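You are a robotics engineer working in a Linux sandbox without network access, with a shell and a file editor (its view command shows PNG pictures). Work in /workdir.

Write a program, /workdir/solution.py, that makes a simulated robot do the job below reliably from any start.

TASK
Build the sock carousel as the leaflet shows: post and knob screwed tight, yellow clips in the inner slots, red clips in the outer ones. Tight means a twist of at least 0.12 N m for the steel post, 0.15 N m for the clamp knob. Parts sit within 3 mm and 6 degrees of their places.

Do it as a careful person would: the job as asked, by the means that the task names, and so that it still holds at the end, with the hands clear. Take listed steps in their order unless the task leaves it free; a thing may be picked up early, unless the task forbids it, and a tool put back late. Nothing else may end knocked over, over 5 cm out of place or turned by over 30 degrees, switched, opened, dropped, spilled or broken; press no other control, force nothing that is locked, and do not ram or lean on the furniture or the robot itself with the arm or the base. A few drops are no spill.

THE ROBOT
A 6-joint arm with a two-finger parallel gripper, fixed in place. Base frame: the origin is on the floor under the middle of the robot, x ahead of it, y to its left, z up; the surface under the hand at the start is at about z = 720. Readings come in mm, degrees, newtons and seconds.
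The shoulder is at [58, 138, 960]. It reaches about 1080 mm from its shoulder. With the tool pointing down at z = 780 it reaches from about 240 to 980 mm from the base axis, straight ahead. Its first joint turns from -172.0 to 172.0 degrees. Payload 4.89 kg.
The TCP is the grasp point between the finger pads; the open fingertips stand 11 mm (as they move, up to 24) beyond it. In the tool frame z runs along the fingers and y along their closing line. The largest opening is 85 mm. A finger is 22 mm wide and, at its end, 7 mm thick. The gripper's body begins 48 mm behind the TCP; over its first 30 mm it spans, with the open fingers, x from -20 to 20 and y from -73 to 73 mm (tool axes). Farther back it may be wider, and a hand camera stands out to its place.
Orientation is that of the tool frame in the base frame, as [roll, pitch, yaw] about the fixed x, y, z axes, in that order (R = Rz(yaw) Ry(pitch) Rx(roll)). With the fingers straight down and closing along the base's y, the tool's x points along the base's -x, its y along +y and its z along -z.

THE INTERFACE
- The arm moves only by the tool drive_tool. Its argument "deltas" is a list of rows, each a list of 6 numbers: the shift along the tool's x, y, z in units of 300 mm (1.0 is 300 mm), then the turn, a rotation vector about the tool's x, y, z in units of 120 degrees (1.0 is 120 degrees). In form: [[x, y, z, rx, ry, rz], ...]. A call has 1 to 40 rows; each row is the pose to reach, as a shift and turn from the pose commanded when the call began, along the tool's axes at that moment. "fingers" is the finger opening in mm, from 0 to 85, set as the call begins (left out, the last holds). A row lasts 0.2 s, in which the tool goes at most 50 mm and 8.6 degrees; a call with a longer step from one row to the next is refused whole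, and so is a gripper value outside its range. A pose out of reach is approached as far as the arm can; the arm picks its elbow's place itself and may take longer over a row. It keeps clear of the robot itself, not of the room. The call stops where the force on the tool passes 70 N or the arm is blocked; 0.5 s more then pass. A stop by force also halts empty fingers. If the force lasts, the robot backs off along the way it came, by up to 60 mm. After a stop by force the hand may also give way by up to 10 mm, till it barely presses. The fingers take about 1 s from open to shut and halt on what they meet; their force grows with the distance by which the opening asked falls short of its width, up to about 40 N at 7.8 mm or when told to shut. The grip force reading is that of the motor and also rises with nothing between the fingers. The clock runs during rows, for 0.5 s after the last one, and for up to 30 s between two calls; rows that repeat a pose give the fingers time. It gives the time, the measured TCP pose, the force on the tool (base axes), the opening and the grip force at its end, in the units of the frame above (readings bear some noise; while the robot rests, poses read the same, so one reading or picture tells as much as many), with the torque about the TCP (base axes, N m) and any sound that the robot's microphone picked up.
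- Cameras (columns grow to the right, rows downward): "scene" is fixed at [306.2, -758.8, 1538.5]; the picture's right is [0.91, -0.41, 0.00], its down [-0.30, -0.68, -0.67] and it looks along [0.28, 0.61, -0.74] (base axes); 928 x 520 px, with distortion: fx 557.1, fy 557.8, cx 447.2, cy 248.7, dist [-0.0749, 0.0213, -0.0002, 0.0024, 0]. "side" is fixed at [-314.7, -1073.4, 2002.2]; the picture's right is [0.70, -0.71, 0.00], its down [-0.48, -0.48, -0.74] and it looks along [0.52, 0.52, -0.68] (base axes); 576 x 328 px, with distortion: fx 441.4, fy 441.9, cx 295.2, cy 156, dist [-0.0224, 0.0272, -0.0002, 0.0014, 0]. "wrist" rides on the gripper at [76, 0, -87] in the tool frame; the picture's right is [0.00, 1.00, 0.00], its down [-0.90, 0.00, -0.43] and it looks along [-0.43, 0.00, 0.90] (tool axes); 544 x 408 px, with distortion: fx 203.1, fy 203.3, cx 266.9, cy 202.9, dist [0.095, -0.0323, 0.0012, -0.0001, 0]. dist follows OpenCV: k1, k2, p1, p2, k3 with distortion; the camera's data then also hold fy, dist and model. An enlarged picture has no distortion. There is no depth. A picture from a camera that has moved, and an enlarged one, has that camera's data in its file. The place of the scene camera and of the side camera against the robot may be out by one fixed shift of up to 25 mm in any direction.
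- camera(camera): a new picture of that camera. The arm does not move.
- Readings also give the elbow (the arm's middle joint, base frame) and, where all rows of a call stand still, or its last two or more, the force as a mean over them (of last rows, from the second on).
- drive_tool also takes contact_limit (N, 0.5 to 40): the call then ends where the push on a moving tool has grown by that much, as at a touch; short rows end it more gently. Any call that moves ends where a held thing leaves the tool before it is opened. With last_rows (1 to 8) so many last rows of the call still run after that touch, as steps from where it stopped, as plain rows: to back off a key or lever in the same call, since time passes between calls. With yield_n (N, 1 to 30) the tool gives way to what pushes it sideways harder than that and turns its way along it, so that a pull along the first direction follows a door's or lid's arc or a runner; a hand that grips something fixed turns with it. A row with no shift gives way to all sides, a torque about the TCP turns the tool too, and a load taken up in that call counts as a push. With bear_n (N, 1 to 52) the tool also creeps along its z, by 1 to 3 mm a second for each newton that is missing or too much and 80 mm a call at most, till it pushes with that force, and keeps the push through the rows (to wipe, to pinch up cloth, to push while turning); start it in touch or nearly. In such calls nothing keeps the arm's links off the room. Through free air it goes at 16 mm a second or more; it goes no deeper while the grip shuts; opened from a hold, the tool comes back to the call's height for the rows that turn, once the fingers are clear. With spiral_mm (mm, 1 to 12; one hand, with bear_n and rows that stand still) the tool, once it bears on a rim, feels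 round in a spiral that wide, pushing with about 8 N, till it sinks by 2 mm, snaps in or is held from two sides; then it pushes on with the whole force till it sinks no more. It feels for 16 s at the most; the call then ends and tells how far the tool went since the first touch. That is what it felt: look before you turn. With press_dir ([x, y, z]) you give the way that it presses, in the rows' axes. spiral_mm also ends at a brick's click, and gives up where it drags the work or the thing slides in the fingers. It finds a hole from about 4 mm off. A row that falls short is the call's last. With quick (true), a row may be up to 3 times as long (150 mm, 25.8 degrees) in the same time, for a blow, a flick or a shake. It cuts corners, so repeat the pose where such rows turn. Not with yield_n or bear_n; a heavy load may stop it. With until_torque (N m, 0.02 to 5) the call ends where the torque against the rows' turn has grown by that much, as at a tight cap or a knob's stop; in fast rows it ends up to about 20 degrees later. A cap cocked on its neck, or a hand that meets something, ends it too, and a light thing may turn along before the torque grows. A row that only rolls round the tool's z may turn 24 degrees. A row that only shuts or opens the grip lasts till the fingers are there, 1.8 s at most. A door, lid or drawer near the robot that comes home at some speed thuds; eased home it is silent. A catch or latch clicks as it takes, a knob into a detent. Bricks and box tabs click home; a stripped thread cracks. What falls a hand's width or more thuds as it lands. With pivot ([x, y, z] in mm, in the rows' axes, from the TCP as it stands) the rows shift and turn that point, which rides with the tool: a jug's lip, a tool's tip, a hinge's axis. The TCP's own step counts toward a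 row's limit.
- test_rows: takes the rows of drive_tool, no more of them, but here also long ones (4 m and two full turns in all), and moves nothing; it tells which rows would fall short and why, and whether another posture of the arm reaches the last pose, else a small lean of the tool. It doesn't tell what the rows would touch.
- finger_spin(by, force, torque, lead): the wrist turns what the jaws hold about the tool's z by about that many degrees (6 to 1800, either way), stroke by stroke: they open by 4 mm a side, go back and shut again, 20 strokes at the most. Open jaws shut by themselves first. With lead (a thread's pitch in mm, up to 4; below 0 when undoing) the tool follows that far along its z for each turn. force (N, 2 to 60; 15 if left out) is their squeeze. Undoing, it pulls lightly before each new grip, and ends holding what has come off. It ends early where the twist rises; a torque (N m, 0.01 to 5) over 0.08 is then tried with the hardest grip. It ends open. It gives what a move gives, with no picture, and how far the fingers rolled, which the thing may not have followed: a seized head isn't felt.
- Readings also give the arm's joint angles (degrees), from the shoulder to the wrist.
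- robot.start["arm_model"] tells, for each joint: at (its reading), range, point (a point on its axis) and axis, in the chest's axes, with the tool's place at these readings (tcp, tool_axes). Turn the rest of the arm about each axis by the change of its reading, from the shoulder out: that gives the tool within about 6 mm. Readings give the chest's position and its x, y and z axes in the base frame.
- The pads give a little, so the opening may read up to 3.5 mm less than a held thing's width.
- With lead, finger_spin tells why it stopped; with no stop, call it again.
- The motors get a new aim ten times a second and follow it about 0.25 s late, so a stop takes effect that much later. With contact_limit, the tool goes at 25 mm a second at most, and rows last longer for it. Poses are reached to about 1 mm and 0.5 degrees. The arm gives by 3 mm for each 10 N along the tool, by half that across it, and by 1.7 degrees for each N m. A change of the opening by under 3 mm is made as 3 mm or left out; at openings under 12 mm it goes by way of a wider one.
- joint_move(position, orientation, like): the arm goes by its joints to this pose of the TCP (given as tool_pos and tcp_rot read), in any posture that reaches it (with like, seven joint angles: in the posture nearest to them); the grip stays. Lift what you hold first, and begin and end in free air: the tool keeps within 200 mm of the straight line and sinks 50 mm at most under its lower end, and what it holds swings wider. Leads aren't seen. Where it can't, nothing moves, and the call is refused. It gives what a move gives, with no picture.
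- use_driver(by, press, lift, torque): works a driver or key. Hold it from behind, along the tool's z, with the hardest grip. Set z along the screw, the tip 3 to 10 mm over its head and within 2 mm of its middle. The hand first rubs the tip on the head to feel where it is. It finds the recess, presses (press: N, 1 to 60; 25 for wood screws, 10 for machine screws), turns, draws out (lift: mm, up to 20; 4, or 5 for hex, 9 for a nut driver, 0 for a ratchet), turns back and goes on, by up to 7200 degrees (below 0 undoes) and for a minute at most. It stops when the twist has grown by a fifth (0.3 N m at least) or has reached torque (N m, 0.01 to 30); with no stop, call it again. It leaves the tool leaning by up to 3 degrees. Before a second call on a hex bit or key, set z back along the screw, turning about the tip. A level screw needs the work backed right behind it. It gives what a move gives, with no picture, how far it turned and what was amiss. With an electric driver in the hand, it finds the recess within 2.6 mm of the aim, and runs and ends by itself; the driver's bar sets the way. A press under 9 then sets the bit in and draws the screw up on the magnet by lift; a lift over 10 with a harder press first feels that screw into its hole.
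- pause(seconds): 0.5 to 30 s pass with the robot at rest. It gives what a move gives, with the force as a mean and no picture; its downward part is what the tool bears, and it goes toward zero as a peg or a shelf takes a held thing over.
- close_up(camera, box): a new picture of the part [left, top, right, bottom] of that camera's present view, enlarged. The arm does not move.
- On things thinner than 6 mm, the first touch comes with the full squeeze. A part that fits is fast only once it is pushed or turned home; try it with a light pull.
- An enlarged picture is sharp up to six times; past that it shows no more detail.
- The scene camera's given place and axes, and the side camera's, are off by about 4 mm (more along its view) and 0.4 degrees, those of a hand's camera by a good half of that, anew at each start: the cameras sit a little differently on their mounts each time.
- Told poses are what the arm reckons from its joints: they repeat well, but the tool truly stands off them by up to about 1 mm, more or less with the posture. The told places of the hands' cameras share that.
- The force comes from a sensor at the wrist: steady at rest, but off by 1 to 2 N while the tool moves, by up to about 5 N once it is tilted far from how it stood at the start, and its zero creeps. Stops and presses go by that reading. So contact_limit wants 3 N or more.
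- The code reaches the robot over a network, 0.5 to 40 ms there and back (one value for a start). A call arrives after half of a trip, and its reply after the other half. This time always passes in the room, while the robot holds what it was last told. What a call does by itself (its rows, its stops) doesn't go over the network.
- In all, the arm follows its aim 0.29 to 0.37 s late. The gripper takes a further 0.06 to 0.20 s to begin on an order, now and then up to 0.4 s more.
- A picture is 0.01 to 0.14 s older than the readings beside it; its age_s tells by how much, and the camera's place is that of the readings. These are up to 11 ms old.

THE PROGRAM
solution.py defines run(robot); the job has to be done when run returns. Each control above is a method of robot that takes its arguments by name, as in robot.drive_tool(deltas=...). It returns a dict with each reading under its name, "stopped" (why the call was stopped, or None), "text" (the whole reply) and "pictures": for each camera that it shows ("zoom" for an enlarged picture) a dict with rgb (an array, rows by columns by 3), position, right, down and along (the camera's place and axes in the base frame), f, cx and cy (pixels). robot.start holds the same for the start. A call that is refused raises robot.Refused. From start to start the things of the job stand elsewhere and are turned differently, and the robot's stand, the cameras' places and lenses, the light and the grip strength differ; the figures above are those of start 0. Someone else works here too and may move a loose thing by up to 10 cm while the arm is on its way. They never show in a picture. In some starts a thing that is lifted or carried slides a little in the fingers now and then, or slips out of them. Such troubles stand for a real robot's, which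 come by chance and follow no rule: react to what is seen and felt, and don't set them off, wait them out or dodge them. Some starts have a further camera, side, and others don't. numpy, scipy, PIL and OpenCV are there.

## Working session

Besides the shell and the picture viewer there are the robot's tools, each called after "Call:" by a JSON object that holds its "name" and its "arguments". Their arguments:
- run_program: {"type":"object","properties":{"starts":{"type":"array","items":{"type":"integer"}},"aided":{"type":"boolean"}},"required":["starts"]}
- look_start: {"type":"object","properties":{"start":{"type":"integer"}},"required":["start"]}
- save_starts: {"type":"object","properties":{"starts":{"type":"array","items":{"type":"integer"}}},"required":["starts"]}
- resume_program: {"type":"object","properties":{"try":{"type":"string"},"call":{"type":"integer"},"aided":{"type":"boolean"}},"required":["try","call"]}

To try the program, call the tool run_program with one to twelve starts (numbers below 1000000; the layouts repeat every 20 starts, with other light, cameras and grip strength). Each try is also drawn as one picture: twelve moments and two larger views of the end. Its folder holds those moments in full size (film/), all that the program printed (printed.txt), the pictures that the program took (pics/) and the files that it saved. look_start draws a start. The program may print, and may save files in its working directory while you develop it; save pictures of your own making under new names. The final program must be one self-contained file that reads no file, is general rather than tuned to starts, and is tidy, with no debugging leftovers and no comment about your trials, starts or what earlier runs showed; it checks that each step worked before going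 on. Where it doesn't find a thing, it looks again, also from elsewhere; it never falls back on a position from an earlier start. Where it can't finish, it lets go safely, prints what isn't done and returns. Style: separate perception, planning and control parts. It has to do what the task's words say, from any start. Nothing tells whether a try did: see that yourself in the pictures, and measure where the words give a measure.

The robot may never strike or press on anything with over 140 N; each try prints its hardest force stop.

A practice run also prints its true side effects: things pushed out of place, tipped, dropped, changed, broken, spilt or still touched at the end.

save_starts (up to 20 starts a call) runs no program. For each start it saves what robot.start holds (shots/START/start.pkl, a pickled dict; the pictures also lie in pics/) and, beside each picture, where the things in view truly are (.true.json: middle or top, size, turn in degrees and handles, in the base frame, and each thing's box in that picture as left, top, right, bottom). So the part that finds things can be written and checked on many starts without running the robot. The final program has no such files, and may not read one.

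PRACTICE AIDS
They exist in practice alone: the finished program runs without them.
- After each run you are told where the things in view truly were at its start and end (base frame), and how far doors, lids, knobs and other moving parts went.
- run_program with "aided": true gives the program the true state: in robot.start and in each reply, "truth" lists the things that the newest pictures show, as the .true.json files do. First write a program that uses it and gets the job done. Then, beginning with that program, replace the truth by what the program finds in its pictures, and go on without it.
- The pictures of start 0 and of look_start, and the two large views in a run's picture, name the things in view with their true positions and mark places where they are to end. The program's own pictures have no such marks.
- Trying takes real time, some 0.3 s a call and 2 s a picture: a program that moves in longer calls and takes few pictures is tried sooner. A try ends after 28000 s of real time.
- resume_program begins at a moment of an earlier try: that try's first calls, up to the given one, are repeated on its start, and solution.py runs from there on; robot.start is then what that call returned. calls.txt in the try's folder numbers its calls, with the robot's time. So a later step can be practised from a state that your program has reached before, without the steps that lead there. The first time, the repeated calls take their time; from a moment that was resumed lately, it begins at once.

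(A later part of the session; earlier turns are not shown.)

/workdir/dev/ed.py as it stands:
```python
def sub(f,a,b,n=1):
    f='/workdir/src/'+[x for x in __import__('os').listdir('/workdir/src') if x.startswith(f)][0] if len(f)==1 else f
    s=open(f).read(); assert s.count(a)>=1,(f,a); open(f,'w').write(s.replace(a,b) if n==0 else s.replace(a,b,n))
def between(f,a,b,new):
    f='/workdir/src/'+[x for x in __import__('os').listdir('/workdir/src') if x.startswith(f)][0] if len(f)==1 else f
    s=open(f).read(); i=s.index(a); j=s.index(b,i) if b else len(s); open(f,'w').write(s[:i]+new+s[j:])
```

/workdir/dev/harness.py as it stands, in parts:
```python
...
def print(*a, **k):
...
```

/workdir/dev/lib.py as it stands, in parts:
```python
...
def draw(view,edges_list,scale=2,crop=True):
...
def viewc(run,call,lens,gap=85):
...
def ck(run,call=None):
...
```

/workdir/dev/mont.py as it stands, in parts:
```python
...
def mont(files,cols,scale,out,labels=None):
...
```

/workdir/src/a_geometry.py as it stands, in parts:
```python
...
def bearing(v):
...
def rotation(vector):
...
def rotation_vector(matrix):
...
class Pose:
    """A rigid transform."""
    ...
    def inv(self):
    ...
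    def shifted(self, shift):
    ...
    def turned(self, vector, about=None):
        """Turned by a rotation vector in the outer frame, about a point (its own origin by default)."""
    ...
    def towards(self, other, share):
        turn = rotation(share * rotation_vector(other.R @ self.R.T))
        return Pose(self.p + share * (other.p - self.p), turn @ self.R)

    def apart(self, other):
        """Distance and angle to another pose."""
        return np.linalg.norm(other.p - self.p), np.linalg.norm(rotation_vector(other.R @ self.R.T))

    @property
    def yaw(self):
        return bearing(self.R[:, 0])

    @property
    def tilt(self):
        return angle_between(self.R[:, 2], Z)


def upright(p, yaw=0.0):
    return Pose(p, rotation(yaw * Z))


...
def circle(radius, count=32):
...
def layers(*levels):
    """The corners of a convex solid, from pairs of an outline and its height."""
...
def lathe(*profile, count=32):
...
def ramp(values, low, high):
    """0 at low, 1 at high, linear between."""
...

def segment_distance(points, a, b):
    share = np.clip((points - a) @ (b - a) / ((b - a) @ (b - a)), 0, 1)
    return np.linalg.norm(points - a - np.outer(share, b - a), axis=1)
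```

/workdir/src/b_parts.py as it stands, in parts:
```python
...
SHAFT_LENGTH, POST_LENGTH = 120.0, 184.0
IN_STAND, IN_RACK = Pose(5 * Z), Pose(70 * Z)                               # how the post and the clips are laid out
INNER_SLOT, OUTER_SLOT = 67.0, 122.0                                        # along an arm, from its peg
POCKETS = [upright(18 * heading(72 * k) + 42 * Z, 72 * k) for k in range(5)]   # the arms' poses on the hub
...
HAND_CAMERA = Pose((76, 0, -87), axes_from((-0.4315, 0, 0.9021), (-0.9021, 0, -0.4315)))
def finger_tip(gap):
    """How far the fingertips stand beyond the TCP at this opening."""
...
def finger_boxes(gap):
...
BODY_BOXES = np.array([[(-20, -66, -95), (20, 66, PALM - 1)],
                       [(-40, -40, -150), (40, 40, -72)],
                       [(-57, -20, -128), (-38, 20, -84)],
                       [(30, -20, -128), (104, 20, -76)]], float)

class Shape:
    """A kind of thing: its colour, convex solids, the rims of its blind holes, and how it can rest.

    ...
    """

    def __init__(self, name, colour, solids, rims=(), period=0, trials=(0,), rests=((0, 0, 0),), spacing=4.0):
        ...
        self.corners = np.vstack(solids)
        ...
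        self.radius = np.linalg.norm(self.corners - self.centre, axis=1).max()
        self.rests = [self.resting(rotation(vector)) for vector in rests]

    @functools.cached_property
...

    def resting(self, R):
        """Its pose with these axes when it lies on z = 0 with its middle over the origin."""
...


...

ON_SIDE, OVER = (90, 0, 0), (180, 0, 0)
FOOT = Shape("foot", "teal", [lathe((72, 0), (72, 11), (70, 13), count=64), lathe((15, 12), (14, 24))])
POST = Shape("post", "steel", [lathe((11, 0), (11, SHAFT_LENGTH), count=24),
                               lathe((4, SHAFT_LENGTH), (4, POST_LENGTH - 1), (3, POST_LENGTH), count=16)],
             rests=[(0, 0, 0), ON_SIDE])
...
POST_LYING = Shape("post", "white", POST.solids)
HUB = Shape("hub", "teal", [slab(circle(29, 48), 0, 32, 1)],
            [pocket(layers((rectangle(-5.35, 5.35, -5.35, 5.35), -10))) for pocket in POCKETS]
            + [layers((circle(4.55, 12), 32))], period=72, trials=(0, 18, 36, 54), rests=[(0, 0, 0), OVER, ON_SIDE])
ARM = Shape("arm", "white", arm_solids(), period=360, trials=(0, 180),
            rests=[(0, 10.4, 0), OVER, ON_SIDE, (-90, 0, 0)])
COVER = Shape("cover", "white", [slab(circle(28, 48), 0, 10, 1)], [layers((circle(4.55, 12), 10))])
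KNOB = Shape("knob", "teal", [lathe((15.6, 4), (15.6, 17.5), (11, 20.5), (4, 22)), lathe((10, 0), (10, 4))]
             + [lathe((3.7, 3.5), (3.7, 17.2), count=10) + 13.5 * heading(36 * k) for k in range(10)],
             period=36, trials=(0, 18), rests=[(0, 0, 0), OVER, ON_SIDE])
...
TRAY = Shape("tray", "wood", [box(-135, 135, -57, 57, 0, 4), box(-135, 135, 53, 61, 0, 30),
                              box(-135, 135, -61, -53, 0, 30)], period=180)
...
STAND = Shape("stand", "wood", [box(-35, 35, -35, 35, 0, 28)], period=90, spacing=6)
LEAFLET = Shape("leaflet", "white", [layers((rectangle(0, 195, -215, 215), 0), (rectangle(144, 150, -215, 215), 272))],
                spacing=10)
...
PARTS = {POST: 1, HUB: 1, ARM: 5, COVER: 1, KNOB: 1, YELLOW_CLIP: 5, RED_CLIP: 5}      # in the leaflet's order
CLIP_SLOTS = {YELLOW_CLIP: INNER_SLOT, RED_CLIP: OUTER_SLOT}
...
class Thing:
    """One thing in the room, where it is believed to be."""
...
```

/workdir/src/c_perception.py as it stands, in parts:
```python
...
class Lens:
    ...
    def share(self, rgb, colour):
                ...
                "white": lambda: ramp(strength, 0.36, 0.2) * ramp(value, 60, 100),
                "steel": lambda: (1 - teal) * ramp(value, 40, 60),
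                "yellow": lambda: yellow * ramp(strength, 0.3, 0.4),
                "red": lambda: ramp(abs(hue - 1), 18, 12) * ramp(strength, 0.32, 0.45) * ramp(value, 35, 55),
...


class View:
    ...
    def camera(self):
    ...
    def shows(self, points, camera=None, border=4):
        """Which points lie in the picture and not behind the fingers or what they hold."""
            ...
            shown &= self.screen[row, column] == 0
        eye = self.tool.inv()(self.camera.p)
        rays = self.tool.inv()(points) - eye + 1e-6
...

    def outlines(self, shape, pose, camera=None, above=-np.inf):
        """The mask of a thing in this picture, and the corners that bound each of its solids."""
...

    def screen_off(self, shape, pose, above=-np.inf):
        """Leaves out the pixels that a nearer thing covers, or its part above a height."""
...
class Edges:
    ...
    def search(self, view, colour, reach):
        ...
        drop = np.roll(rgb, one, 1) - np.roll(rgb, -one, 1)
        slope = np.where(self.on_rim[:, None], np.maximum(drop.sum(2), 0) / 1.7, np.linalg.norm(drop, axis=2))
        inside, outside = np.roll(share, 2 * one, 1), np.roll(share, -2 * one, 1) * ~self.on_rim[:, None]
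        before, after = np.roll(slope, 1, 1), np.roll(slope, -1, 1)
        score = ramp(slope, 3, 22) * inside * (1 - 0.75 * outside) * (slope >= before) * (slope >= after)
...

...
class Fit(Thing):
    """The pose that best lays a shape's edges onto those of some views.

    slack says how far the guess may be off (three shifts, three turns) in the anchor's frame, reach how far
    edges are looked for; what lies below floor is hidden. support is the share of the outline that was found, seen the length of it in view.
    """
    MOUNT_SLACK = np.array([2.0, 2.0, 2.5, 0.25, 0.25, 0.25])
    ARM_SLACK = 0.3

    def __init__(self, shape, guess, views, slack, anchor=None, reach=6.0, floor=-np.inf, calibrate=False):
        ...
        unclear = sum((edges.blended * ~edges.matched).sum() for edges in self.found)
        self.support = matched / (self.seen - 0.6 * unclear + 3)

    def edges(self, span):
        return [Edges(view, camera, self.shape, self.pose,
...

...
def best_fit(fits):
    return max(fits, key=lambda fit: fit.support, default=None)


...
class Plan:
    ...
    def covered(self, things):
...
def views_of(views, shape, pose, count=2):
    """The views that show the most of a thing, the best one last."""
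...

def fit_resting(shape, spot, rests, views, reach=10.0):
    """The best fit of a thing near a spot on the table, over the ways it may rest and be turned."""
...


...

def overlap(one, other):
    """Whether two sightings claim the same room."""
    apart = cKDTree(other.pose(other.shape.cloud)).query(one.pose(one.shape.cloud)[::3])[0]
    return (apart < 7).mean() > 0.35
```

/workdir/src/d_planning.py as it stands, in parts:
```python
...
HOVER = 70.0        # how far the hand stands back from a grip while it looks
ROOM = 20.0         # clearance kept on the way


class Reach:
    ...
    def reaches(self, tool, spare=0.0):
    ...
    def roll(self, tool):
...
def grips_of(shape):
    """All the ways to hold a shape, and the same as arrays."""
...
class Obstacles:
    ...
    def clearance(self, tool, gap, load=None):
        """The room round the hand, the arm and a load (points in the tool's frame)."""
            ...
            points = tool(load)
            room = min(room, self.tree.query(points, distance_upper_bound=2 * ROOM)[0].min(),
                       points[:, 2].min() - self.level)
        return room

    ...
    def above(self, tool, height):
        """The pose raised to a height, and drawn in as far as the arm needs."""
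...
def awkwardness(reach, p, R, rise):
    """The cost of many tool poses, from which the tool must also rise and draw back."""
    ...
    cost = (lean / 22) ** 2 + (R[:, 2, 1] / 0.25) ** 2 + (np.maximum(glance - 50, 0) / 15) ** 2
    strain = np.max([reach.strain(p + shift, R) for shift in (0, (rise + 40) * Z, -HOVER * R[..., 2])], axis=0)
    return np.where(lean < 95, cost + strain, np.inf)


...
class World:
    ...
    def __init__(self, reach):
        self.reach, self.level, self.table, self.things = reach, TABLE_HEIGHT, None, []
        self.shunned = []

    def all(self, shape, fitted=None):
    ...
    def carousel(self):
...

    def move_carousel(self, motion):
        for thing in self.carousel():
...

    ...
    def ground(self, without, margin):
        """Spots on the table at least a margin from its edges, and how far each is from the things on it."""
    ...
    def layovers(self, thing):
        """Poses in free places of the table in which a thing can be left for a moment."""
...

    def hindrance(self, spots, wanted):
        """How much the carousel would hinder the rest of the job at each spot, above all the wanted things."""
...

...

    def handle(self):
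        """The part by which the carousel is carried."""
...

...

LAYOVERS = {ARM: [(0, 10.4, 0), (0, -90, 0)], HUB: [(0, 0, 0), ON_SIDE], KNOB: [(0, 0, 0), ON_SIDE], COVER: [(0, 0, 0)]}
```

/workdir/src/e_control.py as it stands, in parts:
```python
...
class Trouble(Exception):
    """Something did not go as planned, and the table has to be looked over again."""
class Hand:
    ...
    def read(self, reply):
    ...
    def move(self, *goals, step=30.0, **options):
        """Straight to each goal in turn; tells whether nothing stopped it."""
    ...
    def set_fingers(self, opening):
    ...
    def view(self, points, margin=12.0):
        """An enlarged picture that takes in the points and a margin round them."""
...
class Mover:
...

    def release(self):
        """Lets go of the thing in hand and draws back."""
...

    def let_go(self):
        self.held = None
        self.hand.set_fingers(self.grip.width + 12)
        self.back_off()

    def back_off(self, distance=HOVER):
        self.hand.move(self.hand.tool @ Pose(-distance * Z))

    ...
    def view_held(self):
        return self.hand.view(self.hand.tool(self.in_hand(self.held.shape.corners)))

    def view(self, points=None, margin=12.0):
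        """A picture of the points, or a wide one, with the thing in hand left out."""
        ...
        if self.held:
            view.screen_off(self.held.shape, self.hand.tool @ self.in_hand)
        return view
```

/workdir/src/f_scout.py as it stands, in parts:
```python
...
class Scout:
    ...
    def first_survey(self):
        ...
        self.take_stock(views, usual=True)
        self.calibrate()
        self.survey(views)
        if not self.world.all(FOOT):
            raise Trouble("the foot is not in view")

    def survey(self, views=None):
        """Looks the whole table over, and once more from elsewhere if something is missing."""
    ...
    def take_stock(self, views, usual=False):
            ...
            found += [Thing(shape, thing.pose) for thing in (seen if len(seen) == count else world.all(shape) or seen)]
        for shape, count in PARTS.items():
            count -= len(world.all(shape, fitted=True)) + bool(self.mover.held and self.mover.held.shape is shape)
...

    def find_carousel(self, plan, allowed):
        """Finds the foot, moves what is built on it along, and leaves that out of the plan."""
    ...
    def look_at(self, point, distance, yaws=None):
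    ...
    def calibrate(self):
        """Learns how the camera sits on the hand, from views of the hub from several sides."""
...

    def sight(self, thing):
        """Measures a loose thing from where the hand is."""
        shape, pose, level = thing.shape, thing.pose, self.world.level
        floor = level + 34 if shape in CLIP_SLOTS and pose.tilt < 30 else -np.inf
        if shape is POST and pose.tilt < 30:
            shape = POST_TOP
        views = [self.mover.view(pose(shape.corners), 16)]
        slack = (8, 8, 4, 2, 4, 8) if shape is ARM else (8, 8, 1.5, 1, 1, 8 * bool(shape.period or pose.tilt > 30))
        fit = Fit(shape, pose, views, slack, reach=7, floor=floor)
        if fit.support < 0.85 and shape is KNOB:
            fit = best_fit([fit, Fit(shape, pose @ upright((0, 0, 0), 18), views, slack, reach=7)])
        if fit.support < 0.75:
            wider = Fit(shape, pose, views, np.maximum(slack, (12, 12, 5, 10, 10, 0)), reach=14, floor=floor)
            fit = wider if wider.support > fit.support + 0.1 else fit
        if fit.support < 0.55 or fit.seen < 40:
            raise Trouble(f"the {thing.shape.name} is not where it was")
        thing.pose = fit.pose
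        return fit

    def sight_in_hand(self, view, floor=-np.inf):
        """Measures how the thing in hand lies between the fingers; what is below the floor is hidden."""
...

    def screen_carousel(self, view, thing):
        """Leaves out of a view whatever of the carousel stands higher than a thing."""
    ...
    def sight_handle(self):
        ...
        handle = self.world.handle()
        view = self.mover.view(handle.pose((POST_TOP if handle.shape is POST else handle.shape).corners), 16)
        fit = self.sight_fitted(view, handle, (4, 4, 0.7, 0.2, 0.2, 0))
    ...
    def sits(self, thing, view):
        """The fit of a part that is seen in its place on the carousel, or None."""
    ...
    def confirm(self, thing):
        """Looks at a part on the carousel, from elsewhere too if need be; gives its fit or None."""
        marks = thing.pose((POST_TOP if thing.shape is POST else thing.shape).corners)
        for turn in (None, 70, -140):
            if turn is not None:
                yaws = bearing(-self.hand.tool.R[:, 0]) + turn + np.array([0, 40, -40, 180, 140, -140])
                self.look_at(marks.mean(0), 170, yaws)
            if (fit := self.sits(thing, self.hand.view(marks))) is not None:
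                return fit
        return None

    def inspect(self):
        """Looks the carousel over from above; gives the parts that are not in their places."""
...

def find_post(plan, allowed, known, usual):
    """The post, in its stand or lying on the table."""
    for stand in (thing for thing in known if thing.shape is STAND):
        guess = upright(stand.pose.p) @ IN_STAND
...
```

View /tmp/v/a.png

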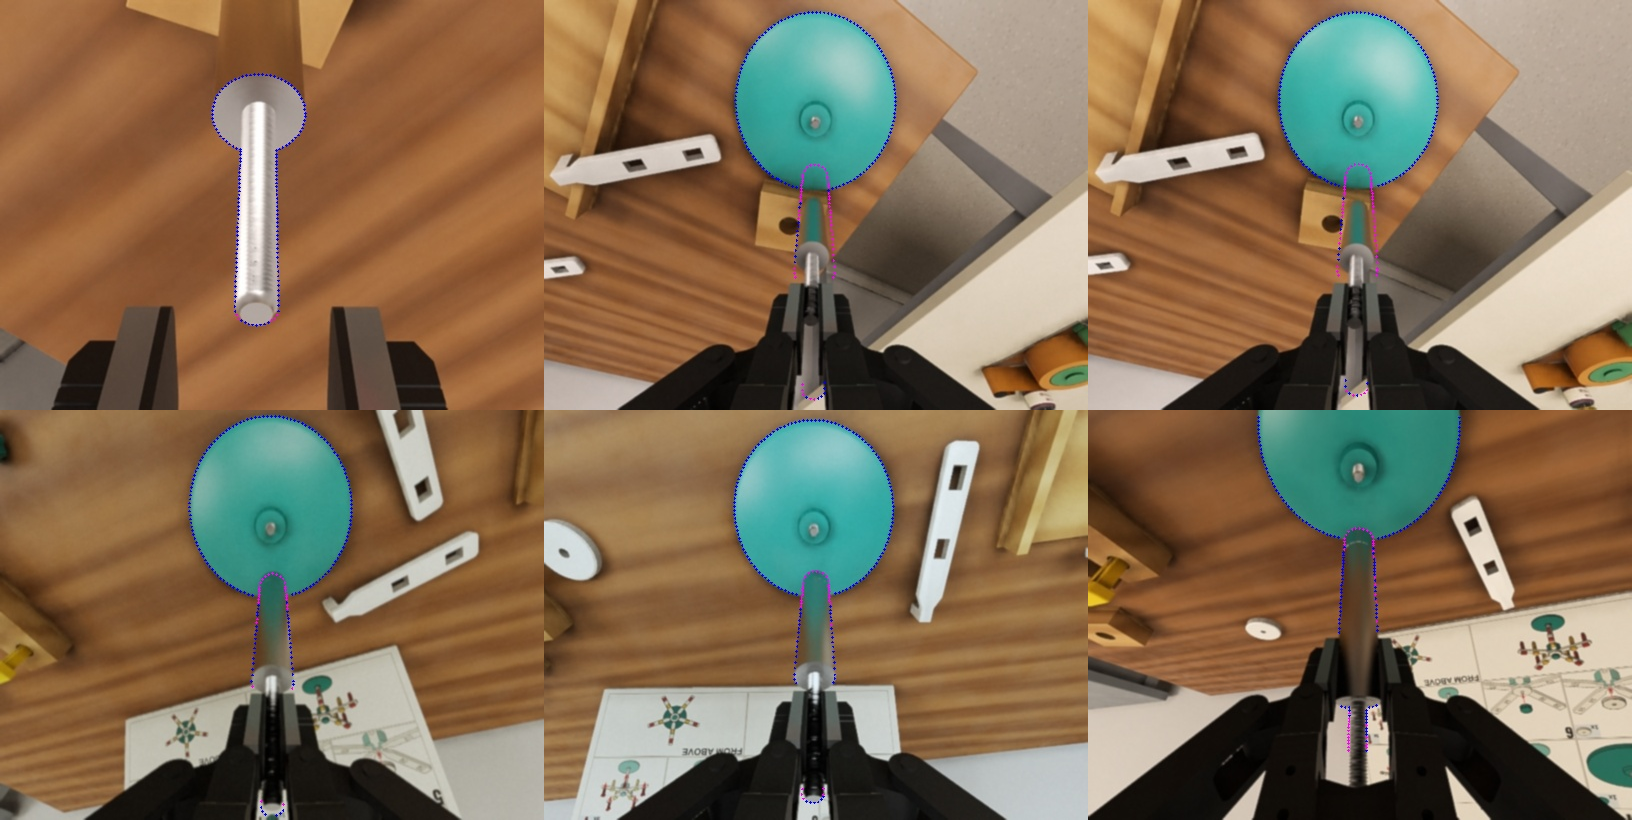

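```bash
cd /workdir && cp -r src /tmp/src_015 && python3 - <<'E'
exec(open('dev/ed.py').read())
# geometry: sight lines
sub('a','''def segment_distance(points, a, b):''','''def behind(eye, points, boxes):
    """Which points are hidden from an eye by any of the boxes."""
    crossings = (boxes[:, :, None] - eye) / (points - eye + 1e-6)
    enter, leave = crossings.min(1).max(2), crossings.max(1).min(2)
    return ((enter < leave) & (enter < 1) & (leave > 0)).any(0)


def segment_distance(points, a, b):''')
between('b','POST = Shape("post"','HUB = Shape','''POST = Shape("post", MIRROR, [lathe((11, 0), (11, SHAFT_LENGTH), count=24),
                              lathe((4, SHAFT_LENGTH), (4, POST_LENGTH - 1), (3, POST_LENGTH), count=16)],
             [layers((circle(11, 24), SHAFT_LENGTH))], rests=[(0, 0, 0), ON_SIDE])
POST_TOP = Shape("post's top", "white", [lathe((11, SHAFT_LENGTH - 0.5), (11, SHAFT_LENGTH), count=24),
                                         POST.solids[1]])
''')
sub('b','ON_SIDE, OVER = (90, 0, 0), (180, 0, 0)\n','ON_SIDE, OVER = (90, 0, 0), (180, 0, 0)\nMIRROR = "mirror"       # no colour of its own\n')
sub('b','''class Shape:''','''def behind_hand(points, gap):
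    """Which points (in the tool's frame) the hand hides from its own camera."""
    return behind(HAND_CAMERA.p, points, np.vstack([finger_boxes(gap), BODY_BOXES[:1]]) + [[-1.0], [1.0]])


class Shape:''')
between('c','        eye = self.tool.inv()(self.camera.p)','    def outlines','''        return shown & ~behind_hand(self.tool.inv()(points), self.gap)

''')
sub('c','''                "steel": lambda: (1 - teal) * ramp(value, 40, 60),
''','''                MIRROR: lambda: ramp(strength, 0.42, 0.22),
''')
between('c','        slope = np.where(self.on_rim','        before, after','''        slope = np.linalg.norm(drop, axis=2)
        inside, outside = np.ones_like(slope), np.zeros_like(slope)
        if colour != MIRROR:
            slope[self.on_rim] = np.maximum(drop[self.on_rim].sum(2), 0) / 1.7
            inside, outside = np.roll(share, 2 * one, 1), np.roll(share, -2 * one, 1) * ~self.on_rim[:, None]
''')
between('c','        self.support = matched /','    def edges','''        missed = self.seen - matched - 0.6 * unclear
        self.support, self.merit = matched / (matched + missed + 3), matched - 1.5 * missed

''')
sub('c','''    slack says how far the guess may be off (three shifts, three turns) in the anchor's frame, reach how far
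    edges are looked for; what lies below floor is hidden. support is the share of the outline that was found, seen the length of it in view.
''','''    slack says how far the guess may be off (three shifts, three turns) in the anchor's frame, reach how far
    edges are looked for; what lies below floor is hidden. seen is the length of the outline in view, support
    the share of it that was found, and merit ranks rival fits to the same views.
''')
sub('c','key=lambda fit: fit.support, default=None','key=lambda fit: fit.merit, default=None')
E
cat > /tmp/t2.py <<'E'
exec(open('dev/lib.py').read())
import re
def inhand(run,call,ckcall,toolp,lean,gap):
    job=ck(run,ckcall); lens=job.hand.lens
    v=viewc(run,call,lens,gap); return v
def search(shape,guess0,v,verbose=False):
    pads = v.tool @ Pose((finger_tip(v.gap) - 8) * Z)
    slack = np.array((3, 0.7, 3, 0.7, 3, 4 * bool(shape.period) if shape.is_round else 0.7))
    first=Fit(shape,guess0,[v],slack,pads,4)
    fits=[]
    down=-Z+pads.R[:,1]*pads.R[2,1]
    for slide,turn in itertools.product((0,7,14,21),(0,8,-8,16,-16,26,-26,38,-38)):
        g=guess0.shifted(slide*down).turned(turn*pads.R[:,1],about=pads.p)
        f=Fit(shape,g,[v],slack*1.5,pads,6); f.k=(slide,turn); fits.append(f)
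    fits.sort(key=lambda f:-f.merit)
    def d(f):
        r=guess0.inv()@f.pose; return 'sup %.2f n%d merit %.0f bottom %s turn %.1f'%(f.support,f.seen,f.merit,r.p.round(1),(guess0.R@rotation_vector(r.R))@pads.R[:,1])
    print('first',d(first))
    for f in fits[:4]: print('   ',f.k,d(f))
    return first,fits[0]
ims=[]
for run,call,ckc in [('015_start2',51,32),('015_start2',58,32),('015_start2',72,32),('015_start0',36,18),('015_start3',38,18),('015_start5',50,18)]:
    job=ck(run,ckc); lens=job.hand.lens
    v=viewc(run,call,lens,7.3 if run!='015_start5' else 21)
    # nominal in-hand: upright post, tool at given place in its frame
    at={'015_start5':(np.hypot(7.3,4.2),114)}.get(run,(np.hypot(2.2,2.4),162))
    g=min(grips_of(POST)[0],key=lambda g: abs(g.tool.p[2]-at[1])+abs(np.hypot(*g.tool.p[:2])-at[0])+ (v.tool@g.tool.inv()).tilt)
    guess=v.tool@g.tool.inv(); print(run,call,'tilt',guess.tilt)
    t=time.time(); a,b=search(POST,guess,v); print(time.time()-t)
    ims.append(draw(v,b.found,2))
mont(ims,6,0.9,'/tmp/v/a.png')
E
python3 /tmp/t2.py
```

```text
015_start2 51 tilt 0.5338434263515456
first sup 0.40 n92 merit -43 bottom [-1.5 -1.1 -1. ] turn -0.8
    (21, -16) sup 0.89 n76 merit 61 bottom [-32.4 -30.6 -19.6] turn -15.8
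    (21, -8) sup 0.78 n80 merit 42 bottom [-26.1 -23.  -20.4] turn -11.6
    (14, 0) sup 0.67 n91 merit 21 bottom [ -7.2  -7.1 -15.4] turn -2.8
    (14, -8) sup 0.67 n85 merit 20 bottom [-16.5 -18.4 -16.8] turn -8.6
0.3158433437347412
015_start2 58 tilt 0.057527043559543634
first sup 0.41 n89 merit -38 bottom [ 0.1  4.1 -0.2] turn -1.3
    (21, -16) sup 0.83 n74 merit 49 bottom [-11.8  45.7 -17.7] turn -16.9
    (21, -8) sup 0.77 n80 merit 40 bottom [ -8.8  31.4 -19. ] turn -10.6
    (14, -8) sup 0.71 n81 merit 28 bottom [ -8.8  29.5 -15.4] turn -11.0
    (0, -16) sup 0.67 n67 merit 17 bottom [-9.3 37.5  2.9] turn -14.6
0.31897521018981934
015_start2 72 tilt 0.19717459512496216
first sup 0.46 n90 merit -28 bottom [-3.2 -0.6  0.5] turn -0.6
    (21, -16) sup 0.87 n73 merit 56 bottom [-33.1 -32.4 -17.2] turn -16.5
    (21, -8) sup 0.74 n81 merit 34 bottom [-22.4 -22.9 -18.2] turn -10.4
    (14, -8) sup 0.71 n81 merit 28 bottom [-21.3 -22.  -15.4] turn -10.7
    (0, -16) sup 0.73 n68 merit 28 bottom [-27.7 -26.7   5.8] turn -15.3
0.34356236457824707
015_start0 36 tilt 0.3301719716026443
first sup 0.85 n94 merit 64 bottom [-0.1  0.3  0.7] turn 0.2
    (7, 0) sup 0.91 n87 merit 74 bottom [-0.3  1.5 -2.6] turn 0.7
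    (0, 0) sup 0.86 n94 merit 66 bottom [-0.1  0.3  0.7] turn 0.2
    (0, 8) sup 0.86 n94 merit 66 bottom [-0.1  0.3  0.6] turn 0.2
    (0, -8) sup 0.80 n89 merit 52 bottom [-1.7  8.9  0.8] turn -3.7
0.3247690200805664
015_start3 38 tilt 0.4141786976964243
first sup 0.93 n91 merit 81 bottom [-1.5  0.5 -1. ] turn -0.1
    (7, 0) sup 0.94 n91 merit 84 bottom [-1.6  0.5 -1.2] turn -0.0
    (0, 8) sup 0.92 n94 merit 82 bottom [-1.5  0.4 -1.2] turn 0.0
    (0, 0) sup 0.92 n93 merit 80 bottom [-1.5  0.4 -1.1] turn -0.1
    (0, -8) sup 0.82 n90 merit 55 bottom [-6.6 -3.7 -0.7] turn -3.1
0.3754234313964844
015_start5 50 tilt 0.3932360291770183
first sup 0.75 n116 merit 48 bottom [ 0.5  1.6 -1.2] turn -1.0
    (0, 0) sup 0.84 n114 merit 74 bottom [ 1.1 -0.7  2.2] turn -0.1
    (0, 8) sup 0.78 n120 merit 60 bottom [ 2.7 -7.8 -0.7] turn 7.7
    (14, -8) sup 0.72 n127 merit 42 bottom [ -1.3   9.9 -12.6] turn -7.3
    (7, 0) sup 0.72 n120 merit 40 bottom [ 0.2  2.9 -3.2] turn -1.9
0.40206217765808105
```

View /tmp/v/a.png

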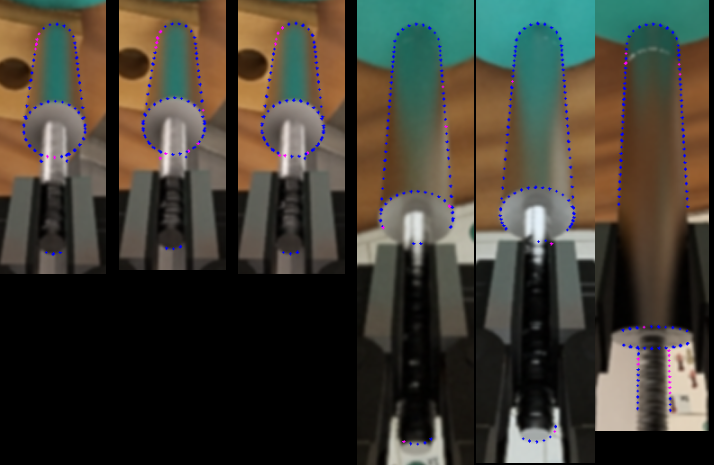

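```bash
cd /workdir && python3 - <<'E'
exec(open('dev/ed.py').read())
# ---------------- parts
sub('b','''        self.rests = [self.resting(rotation(vector)) for vector in rests]
''','''        self.boxes = np.array([(solid.min(0), solid.max(0)) for solid in solids])
        self.rests = [self.resting(rotation(vector)) for vector in rests]
''')
sub('b','''    @property
    def cloud(self):
        return self.pose(self.shape.cloud)''','''    @property
    def cloud(self):
        return self.pose(self.shape.cloud)

    @property
    def look(self):
        """The shape by which it is recognised from above."""
        return POST_TOP if self.shape is POST and self.pose.tilt < 30 else self.shape

    @property
    def marks(self):
        return self.pose(self.look.corners)''')
# ---------------- perception
between('c','def fit_resting','def overlap','''def fit_resting(shape, spot, rests, views):
    """The best fit of a thing near a spot on the table, over the ways it may rest and be turned."""
    views = views_of(views, shape, spot @ rests[0])

    def fits(lift, slack):
        for rest in rests:
            for turn in shape.trials if rest.tilt < 15 else (0, 90, 180, 270) if shape.radius < 35 else (0, 180):
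                yield Fit(shape, spot @ upright(lift * Z, turn) @ rest, views, slack, reach=10,
                          floor=spot.p[2] + RACK_TOP if rest is IN_RACK else -np.inf)

    flat = best_fit(fits(0, (15, 15, 1, 0.5, 0.5, 15)))
    if shape is not ARM or flat.support > 0.85:
        return flat
    propped = best_fit(fit for lift in (0, 18) for fit in fits(lift, (15, 15, 15, 2, 12, 15)))
    return propped if propped.merit > flat.merit + 0.15 * flat.seen else flat


def fit_loose(thing, views, level):
    """A new measure of a loose thing, near where it was seen."""
    shape, pose = thing.look, thing.pose
    floor = pose.p[2] - IN_RACK.p[2] + RACK_TOP if shape in CLIP_SLOTS and pose.tilt < 30 else -np.inf
    slack = (8, 8, 4, 2, 4, 8) if shape is ARM else (8, 8, 1.5, 1, 1, 8 * bool(shape.period or pose.tilt > 30))
    guesses = [pose, pose @ Pose(-10 * Z, rotation(OVER))] if shape is ARM else [pose]
    best = best_fit(Fit(shape, guess, views, slack, reach=7, floor=floor) for guess in guesses)
    if best.support < 0.85:
        guesses = [guess.turned(turn * pose.R[:, 2], about=thing.middle)
                   for guess in guesses for turn in shape.trials[1:]]
        best = best_fit([best] + [Fit(shape, guess, views, slack, reach=7, floor=floor) for guess in guesses])
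    if best.support < 0.75:
        wider = Fit(shape, pose, views, np.maximum(slack, (12, 12, 5, 10, 10, 0)), reach=14, floor=floor)
        best = wider if wider.support > best.support + 0.1 and wider.cloud[:, 2].min() > level - 6 else best
    return best


def fit_held(shape, guess, view, floor):
    """The fit of a thing between the fingers, where it may have slid down and swung."""
    pads = view.tool @ Pose((finger_tip(view.gap) - 8) * Z)
    across = pads.R[:, 1]
    slack = np.array((3, 0.7, 3, 0.7, 3, 4 * bool(shape.period) if shape.is_round else 0.7))
    kept = Fit(shape, guess, [view], slack, pads, 4, floor)
    if kept.support > 0.8:
        return kept
    guesses = (guess.shifted(slide * (across[2] * across - Z)).turned(swing * across, about=pads.p)
               for slide in (0, 6, 13, 21) for swing in (0, 8, -8, 16, -16, 26, -26, 38, -38))
    slid = best_fit(Fit(shape, guess, [view], 1.5 * slack, pads, 6, floor) for guess in guesses)
    return slid if slid.merit > kept.merit + 0.15 * kept.seen else kept


def detect(plan, shape, rests, allowed, count, known=(), least=0.45, doubted=()):
    """Up to count fits of different things of one shape, none of them where a known thing of that colour is."""
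    taken = [thing for thing in known if shape.colour in (thing.shape.colour, MIRROR) and thing.shape is not TRAY]
    spots = [(spot, rests if shape is ARM else [rest]) for rest in (rests[:1] if shape is ARM else rests)
             for spot in plan.spots(shape, rest, allowed & ~plan.covered(taken), count + 3)]
    fits = [fit_resting(shape, *spot, plan.views) for spot in spots]
    chosen = []
    for fit in sorted(fits, key=lambda fit: 0.3 * any(overlap(fit, other) for other in doubted) - fit.support):
        in_view = max(view.shows(fit.cloud[::5]).mean() for view in fit.views) > 0.5
        if in_view and fit.support > least and not any(overlap(fit, other) for other in chosen + taken):
            chosen.append(fit)
    return chosen[:count]


''')
sub('c','cKDTree(other.pose(other.shape.cloud)).query(one.pose(one.shape.cloud)[::3])[0]','cKDTree(other.cloud).query(one.cloud[::3])[0]')
sub('b','''INNER_SLOT, OUTER_SLOT''','''RACK_TOP = 34.0                                                             # what is lower is hidden in the rack
INNER_SLOT, OUTER_SLOT''')
E
cat dev/t_survey.py
```

```text
exec(open('/workdir/dev/lib.py').read())
ims=[]
for k in map(int,sys.argv[1:]):
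    t0=time.time()
    lens=Lens(); vs=[viewf(f,lens) for f in sorted(glob.glob(f'/workdir/runs/008_start{k}/pics/*zoom.png'))]
    lens.balance(vs); plan=Plan(vs,720,(780,-130),760); table=plan.table(); ok=plan.within(table,30)
    truth=json.load(open(f'/workdir/runs/008_start{k}/truth.json'))
    im=np.dstack([np.nan_to_num(plan.map(c,h)) for c,h in (('white',20),('wood',30),('teal',20))]); im=(im*160+np.nan_to_num(plan.map('table',0))[...,None]*50).astype(np.uint8)
    def px(P): return np.round((P[:,:2]-plan.grid[0,0])/plan.CELL).astype(np.int32)
    cv2.polylines(im,[px(table)],True,(255,255,255))
    lf=plan.leaflet(table)
    if lf is not None:
        cv2.polylines(im,[cv2.convexHull(px(lf(LEAFLET.corners)))],True,(0,255,255))
        ok&=~plan.within(cv2.convexHull(lf(box(0,600,-330,330,0,1))[:,:2].astype(np.float32))[:,0],0)
    print('start',k,'tone %.1f'%lens.table_tone,'%.1fs'%(time.time()-t0))
    known=[]
    for sh,n in ((FOOT,1),(HUB,1),(KNOB,1),(ARM,5),(COVER,1),(YELLOW_CLIP,5),(RED_CLIP,5),(TRAY,1),(RACK,2),(STAND,1)):
        t0=time.time()
        rests=sh.rests if sh is ARM else [IN_RACK] if 'clip' in sh.name else sh.rests[:1]
        fs=detect(plan,sh,rests,ok,n,known,0.15); s=''; known+=[Thing(sh,f.pose) for f in fs]
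        for f in fs:
            c=f.pose(sh.centre); t=min(truth,key=lambda t:np.linalg.norm(c-t['centre'])); d=np.linalg.norm(c-t['centre'])
            s+=' [%.2f'%f.support+(' d%.0f'%d if d<30 else '')+(' y%.0f t%.0f'%(wrap(f.pose.yaw-t['yaw']-18*(sh is HUB),sh.period),f.pose.tilt-t['tilt']) if d<30 and sh.period and sh.colour!='wood' else '')+']'
            for so in sh.solids: cv2.polylines(im,[cv2.convexHull(px(f.pose(so)))],True,(255,255,255))
        print('  ',sh.name,s,'%.1fs'%(time.time()-t0))
    ims.append(im[:,100:-60])
mont(ims,4,1,'/tmp/v/a.png',sys.argv[1:])
```

```bash
cd /workdir && python3 - <<'E'
exec(open('dev/ed.py').read())
sub('c','''    taken = [thing for thing in known if shape.colour in (thing.shape.colour, MIRROR) and thing.shape is not TRAY]
''','''    taken = [thing for thing in known if thing.shape.colour == ("white" if shape is POST else shape.colour)]
''')
# ---------------- planning
sub('d','''ROOM = 20.0         # clearance kept on the way
''','''LIFT = 55.0         # how far a thing is raised once it is gripped
ROOM = 20.0         # clearance kept on the way
SAG = 10.0          # further clearance for a load, which may slide down
''')
sub('d','''            room = min(room, self.tree.query(points, distance_upper_bound=2 * ROOM)[0].min(),
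                       points[:, 2].min() - self.level)
''','''            room = min(room, self.tree.query(points, distance_upper_bound=2 * ROOM)[0].min() - SAG,
                       points[:, 2].min() - self.level - SAG)
''')
sub('d','(0, (rise + 40) * Z, -HOVER * R[..., 2])','(0, max(rise + 40, LIFT) * Z, -HOVER * R[..., 2])')
sub('d','''        self.shunned = []
''','''        self.shunned, self.doubted = [], []
''')
sub('d','''    def move_carousel(self, motion):''','''    def loose(self):
        return [thing for thing in self.things if thing.shape in PARTS and not thing.fitted]

    def move_carousel(self, motion):''')
between('d','    def hindrance(self','    def handle(self','''    def fitting(self, poses, in_hand, width, rise):
        """Of some poses for the thing in hand, the one that suits its grip best; None if none does."""
        obstacles, best = self.obstacles(), (np.inf, None)
        for pose in poses:
            tool = pose @ in_hand.inv()
            cost = float(awkwardness(self.reach, tool.p[None], tool.R[None], rise)[0])
            if cost < best[0] and min(obstacles.clearance(tool @ Pose(-back * Z), width + 8)
                                      for back in (0, 25, HOVER)) > -1:
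                best = cost, pose
        return best[1]

    def waiting_pose(self, tool, aside, marks, shape, in_hand, gap):
        """A pose near a given one from which the camera sees some marks past the fingers and what they hold."""
        obstacles, load = self.obstacles(), in_hand(shape.cloud[::3])
        away = upright((0, 0, 0), bearing(marks.mean(0) - tool(HAND_CAMERA.p)))
        best = 0.0, tool
        for farther, sideways, up in ((0, 0, 0), (25, 0, 5), (0, 35, 5), (0, -35, 5), (25, 45, 25), (25, -45, 25)):
            pose = tool.shifted(away((aside + farther, sideways, up)))
            local = pose.inv()(marks)
            seen = HAND_CAMERA.inv()(local)
            hidden = behind_hand(local, gap) | behind(in_hand.inv()(HAND_CAMERA.p), in_hand.inv()(local), shape.boxes)
            share = ((abs(seen[:, :2]) < seen[:, 2:] * (1.0, 0.8)).all(1) & ~hidden).mean()
            if share > best[0] + 0.1 and self.reach.reaches(pose, 4) and obstacles.clearance(pose, gap, load) > 4 - SAG:
                best = share, pose
            if best[0] > 0.7:
                break
        return best[1]

    def hindrance(self, spots, wanted):
        """How much the carousel would hinder the job at each spot; only the wanted things can't wait for a move."""
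        radius = np.hypot(*spots[:, :2].T)
        cost, later = (np.maximum(radius - 770, 0) / 35) ** 2 + (np.maximum(520 - radius, 0) / 35) ** 2, 0
        for thing in self.loose():
            nearness = ramp(np.linalg.norm((spots - thing.middle)[:, :2], axis=1), 260, 160) ** 2
            cost = cost + nearness * (12 if thing in wanted else 1.0 * (thing.shape is ARM))
            later = later + nearness * 4 * (thing.shape not in (POST, HUB, ARM))
        for thing in self.all(LEAFLET):
            high = thing.cloud[thing.cloud[:, 2] > self.level + 115, :2]
            cost = cost + 20 * ramp(cKDTree(high).query(spots[:, :2])[0], 260, 160) ** 2
        return cost + np.minimum(later, 4)

    def better_site(self, wanted):
        """A place that is worth carrying the carousel to, and how high to lift it on the way; None if none is."""
        here = self.all(FOOT)[0].pose.p
        spots, room = self.ground(self.carousel(), 90)
        far = np.linalg.norm(spots - here, axis=1)
        cost = self.hindrance(spots, wanted) + 2.5 + far / 120 + 1.5 * ramp(room, 110, 82)
        cost[(room < 82) | (far < 35)] = np.inf
        low = self.obstacles(*self.carousel()).points[::3]
        best = self.hindrance(here[None], wanted)[0], None
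        for number in np.argsort(cost)[:300]:
            under = low[segment_distance(low * (1, 1, 0), here * (1, 1, 0), spots[number] * (1, 1, 0)) < 78]
            over = max(under[:, 2].max(initial=0) - self.level, 0)
            if over < 45 and cost[number] + 8 * bool(over) < best[0]:
                best = cost[number] + 8 * bool(over), (spots[number], over)
        return best[1]

''')
between('d','LAYOVERS = {ARM','','''LAYOVERS = {POST: [(0, 0, 0)], HUB: [(0, 0, 0), ON_SIDE], ARM: [(0, 10.4, 0), (0, -90, 0)], COVER: [(0, 0, 0)],
            KNOB: [(0, 0, 0), ON_SIDE]}
''')
E
grep -n "layovers\|LAYOVERS" src/*.py
```

```text
src/d_planning.py:348:        if total > self.REGRIP_COST + 6 and shape in LAYOVERS and source.is_open():
src/d_planning.py:349:            for pose in self.layovers(thing):
src/d_planning.py:366:    def layovers(self, thing):
src/d_planning.py:376:            for rest, yaw in itertools.product(LAYOVERS[thing.shape], range(0, 360, 30)):
src/d_planning.py:464:LAYOVERS = {POST: [(0, 0, 0)], HUB: [(0, 0, 0), ON_SIDE], ARM: [(0, 10.4, 0), (0, -90, 0)], COVER: [(0, 0, 0)],
```

```bash
cd /workdir && python3 - <<'E'
exec(open('dev/ed.py').read())
sub('d','''            for pose in self.layovers(thing):
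''','''            for pose in (pose for rest in LAYOVERS[shape]
                         for pose in self.layovers(thing, shape.resting(rotation(rest)), 30 if any(rest) else 360)):
''')
between('d','    def layovers(self','    def fitting(self','''    def layovers(self, thing, rest, step=30):
        """Poses in free places of the table in which a thing can be left for a moment."""
        spots, room = self.ground([thing], thing.shape.radius + 25)
        radius = np.hypot(*spots[:, :2].T)
        worth = np.minimum(room, 150) - 0.4 * np.maximum(abs(radius - 640) - 90, 0)
        worth -= 0.03 * np.linalg.norm(spots - thing.middle, axis=1)
        span, poses = np.linalg.norm(rest(thing.shape.corners)[:, :2], axis=1).max(), []
        for _ in range(2):
            best = worth.argmax()
            worth[np.linalg.norm(spots - spots[best], axis=1) < 150] = -np.inf
            poses += [upright(spots[best], yaw) @ rest for yaw in range(0, 360, step) if span + 8 < room[best]]
        return poses

''')
# ---------------- control
between('e','    def release(self):','    def back_off','''    def let_go(self):
        self.held = None
        self.hand.set_fingers(self.grip.width + 12)
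        self.back_off()

''')
sub('e','''    @property
    def load(self):''','''    @property
    def held_pose(self):
        return self.hand.tool @ self.in_hand

    @property
    def load(self):''')
sub('e','self.hand.view(self.hand.tool(self.in_hand(self.held.shape.corners)))','self.hand.view(self.held_pose(self.held.shape.corners))')
sub('e','view.screen_off(self.held.shape, self.hand.tool @ self.in_hand)','view.screen_off(self.held.shape, self.held_pose)')
# ---------------- scout
sub('f','''        self.calibrate()
        self.survey(views)
''','''        self.calibrate()
        self.world.things = [thing for thing in self.world.things if thing.shape not in PARTS]
        self.survey(views)
''')
between('f','        for shape, count in PARTS.items():','    def find_carousel(self','''        found += [thing for thing in world.loose() if self.is_still_there(thing, views)]
        held = [self.mover.held] if self.mover.held else []
        for shape, count in PARTS.items():
            count -= sum(thing.shape is shape for thing in found + held)
            rests = shape.rests[:1 + (shape is ARM)] if usual else shape.rests
            seen = post_in_stand(views, found) if count and shape is POST else []
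            if count > len(seen) and not (usual and shape is POST):
                seen = detect(plan, shape, rests, allowed, count, found, 0.55, world.doubted)
            found += [Thing(shape, thing.pose) for thing in seen]
            complete &= len(seen) >= count
        world.things = found
        return complete

    def is_still_there(self, thing, views):
        """Measures a loose thing again; what no view shows is taken to be where it was."""
        fit = fit_loose(thing, views_of(views, thing.look, thing.pose), self.world.level)
        if fit.support > 0.55:
            thing.pose = fit.pose
        return fit.support > 0.55 or fit.seen < 10

''')
between('f','    def sight(self','    def screen_carousel','''    def sight(self, thing):
        """Measures a loose thing from where the hand is."""
        fit = fit_loose(thing, [self.mover.view(thing.marks, 16)], self.world.level)
        if fit.support < 0.55 or fit.seen < 40:
            self.world.things.remove(thing)
            self.world.doubted.append(thing)
            raise Trouble(f"the {thing.shape.name} is not where it was")
        thing.pose = fit.pose

    def sight_in_hand(self, view=None, floor=-np.inf):
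        """Measures how the thing in hand lies between the fingers, but for what is below the floor."""
        mover, view = self.mover, view or self.mover.view_held()
        fit = fit_held(mover.held.shape, mover.held_pose, view, floor)
        is_seen = fit.support > 0.5 and fit.seen > 20
        if is_seen:
            mover.in_hand = view.tool.inv() @ fit.pose
        view.screen_off(mover.held.shape, mover.held_pose)
        return is_seen

''')
sub('f','self.mover.view(handle.pose((POST_TOP if handle.shape is POST else handle.shape).corners), 16)','self.mover.view(handle.marks, 16)')
between('f','        marks = thing.pose((POST_TOP','    def inspect','''        for turn in (None, 70, -140):
            if turn is not None:
                yaws = bearing(-self.hand.tool.R[:, 0]) + turn + np.array([0, 40, -40, 180, 140, -140])
                self.look_at(thing.marks.mean(0), 170, yaws)
            if (fit := self.sits(thing, self.hand.view(thing.marks))) is not None:
                return fit
        return None

''')
between('f','\n\ndef find_post','','')
sub('c','''def overlap(one''','''def post_in_stand(views, known):
    """The post, if it is in one of the known stands."""
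    guesses = [upright(stand.pose.p) @ IN_STAND for stand in known if stand.shape is STAND]
    fits = [Fit(POST_TOP, guess, views_of(views, POST_TOP, guess), (5, 5, 1, 0.5, 0.5, 0), reach=8)
            for guess in guesses]
    return [fit for fit in fits if fit.support > 0.35]


def overlap(one''')
sub('b','''             [layers((circle(11, 24), SHAFT_LENGTH))], rests=[(0, 0, 0), ON_SIDE])''','''             [layers((circle(11, 24), SHAFT_LENGTH))], rests=[ON_SIDE])''')
E
tail -30 src/f_scout.py
```

```text
        if fit.support < least + 0.25:
            fit = best_fit([fit, Fit(shape, thing.pose, [view], np.multiply(slack, 2), fit.anchor, 10, floor)])
        return fit if fit.support > least and fit.seen > 12 else None

    def sits(self, thing, view):
        """The fit of a part that is seen in its place on the carousel, or None."""
        view.screen = None
        fit = self.sight_fitted(view, thing, (2, 2, 2, 2, 2, 3 * bool(thing.shape.period)), 0.35)
        return fit if fit is not None and np.linalg.norm(fit.middle - thing.pose(fit.shape.centre)) < 5 else None

    def confirm(self, thing):
        """Looks at a part on the carousel, from elsewhere too if need be; gives its fit or None."""
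        for turn in (None, 70, -140):
            if turn is not None:
                yaws = bearing(-self.hand.tool.R[:, 0]) + turn + np.array([0, 40, -40, 180, 140, -140])
                self.look_at(thing.marks.mean(0), 170, yaws)
            if (fit := self.sits(thing, self.hand.view(thing.marks))) is not None:
                return fit
        return None

    def inspect(self):
        """Looks the carousel over from above; gives the parts that are not in their places."""
        doubtful = [thing for thing in self.world.carousel() if thing.shape in (ARM, KNOB, *CLIP_SLOTS)]
        middle = self.world.all(FOOT)[0].pose(COVER_SEAT * Z)
        for turn in (0, 110):
            if doubtful:
                self.look_at(middle, 310, bearing(-self.hand.tool.R[:, 0]) + turn * np.array([1, -1, 0.6, -0.6, 0]))
                view = self.hand.view(middle + np.insert(circle(CAROUSEL_RADIUS, 8), 2, 0, axis=1), 0)
                doubtful = [thing for thing in doubtful if self.sits(thing, view) is None]
        return [thing for thing in doubtful if self.confirm(thing) is None]
```

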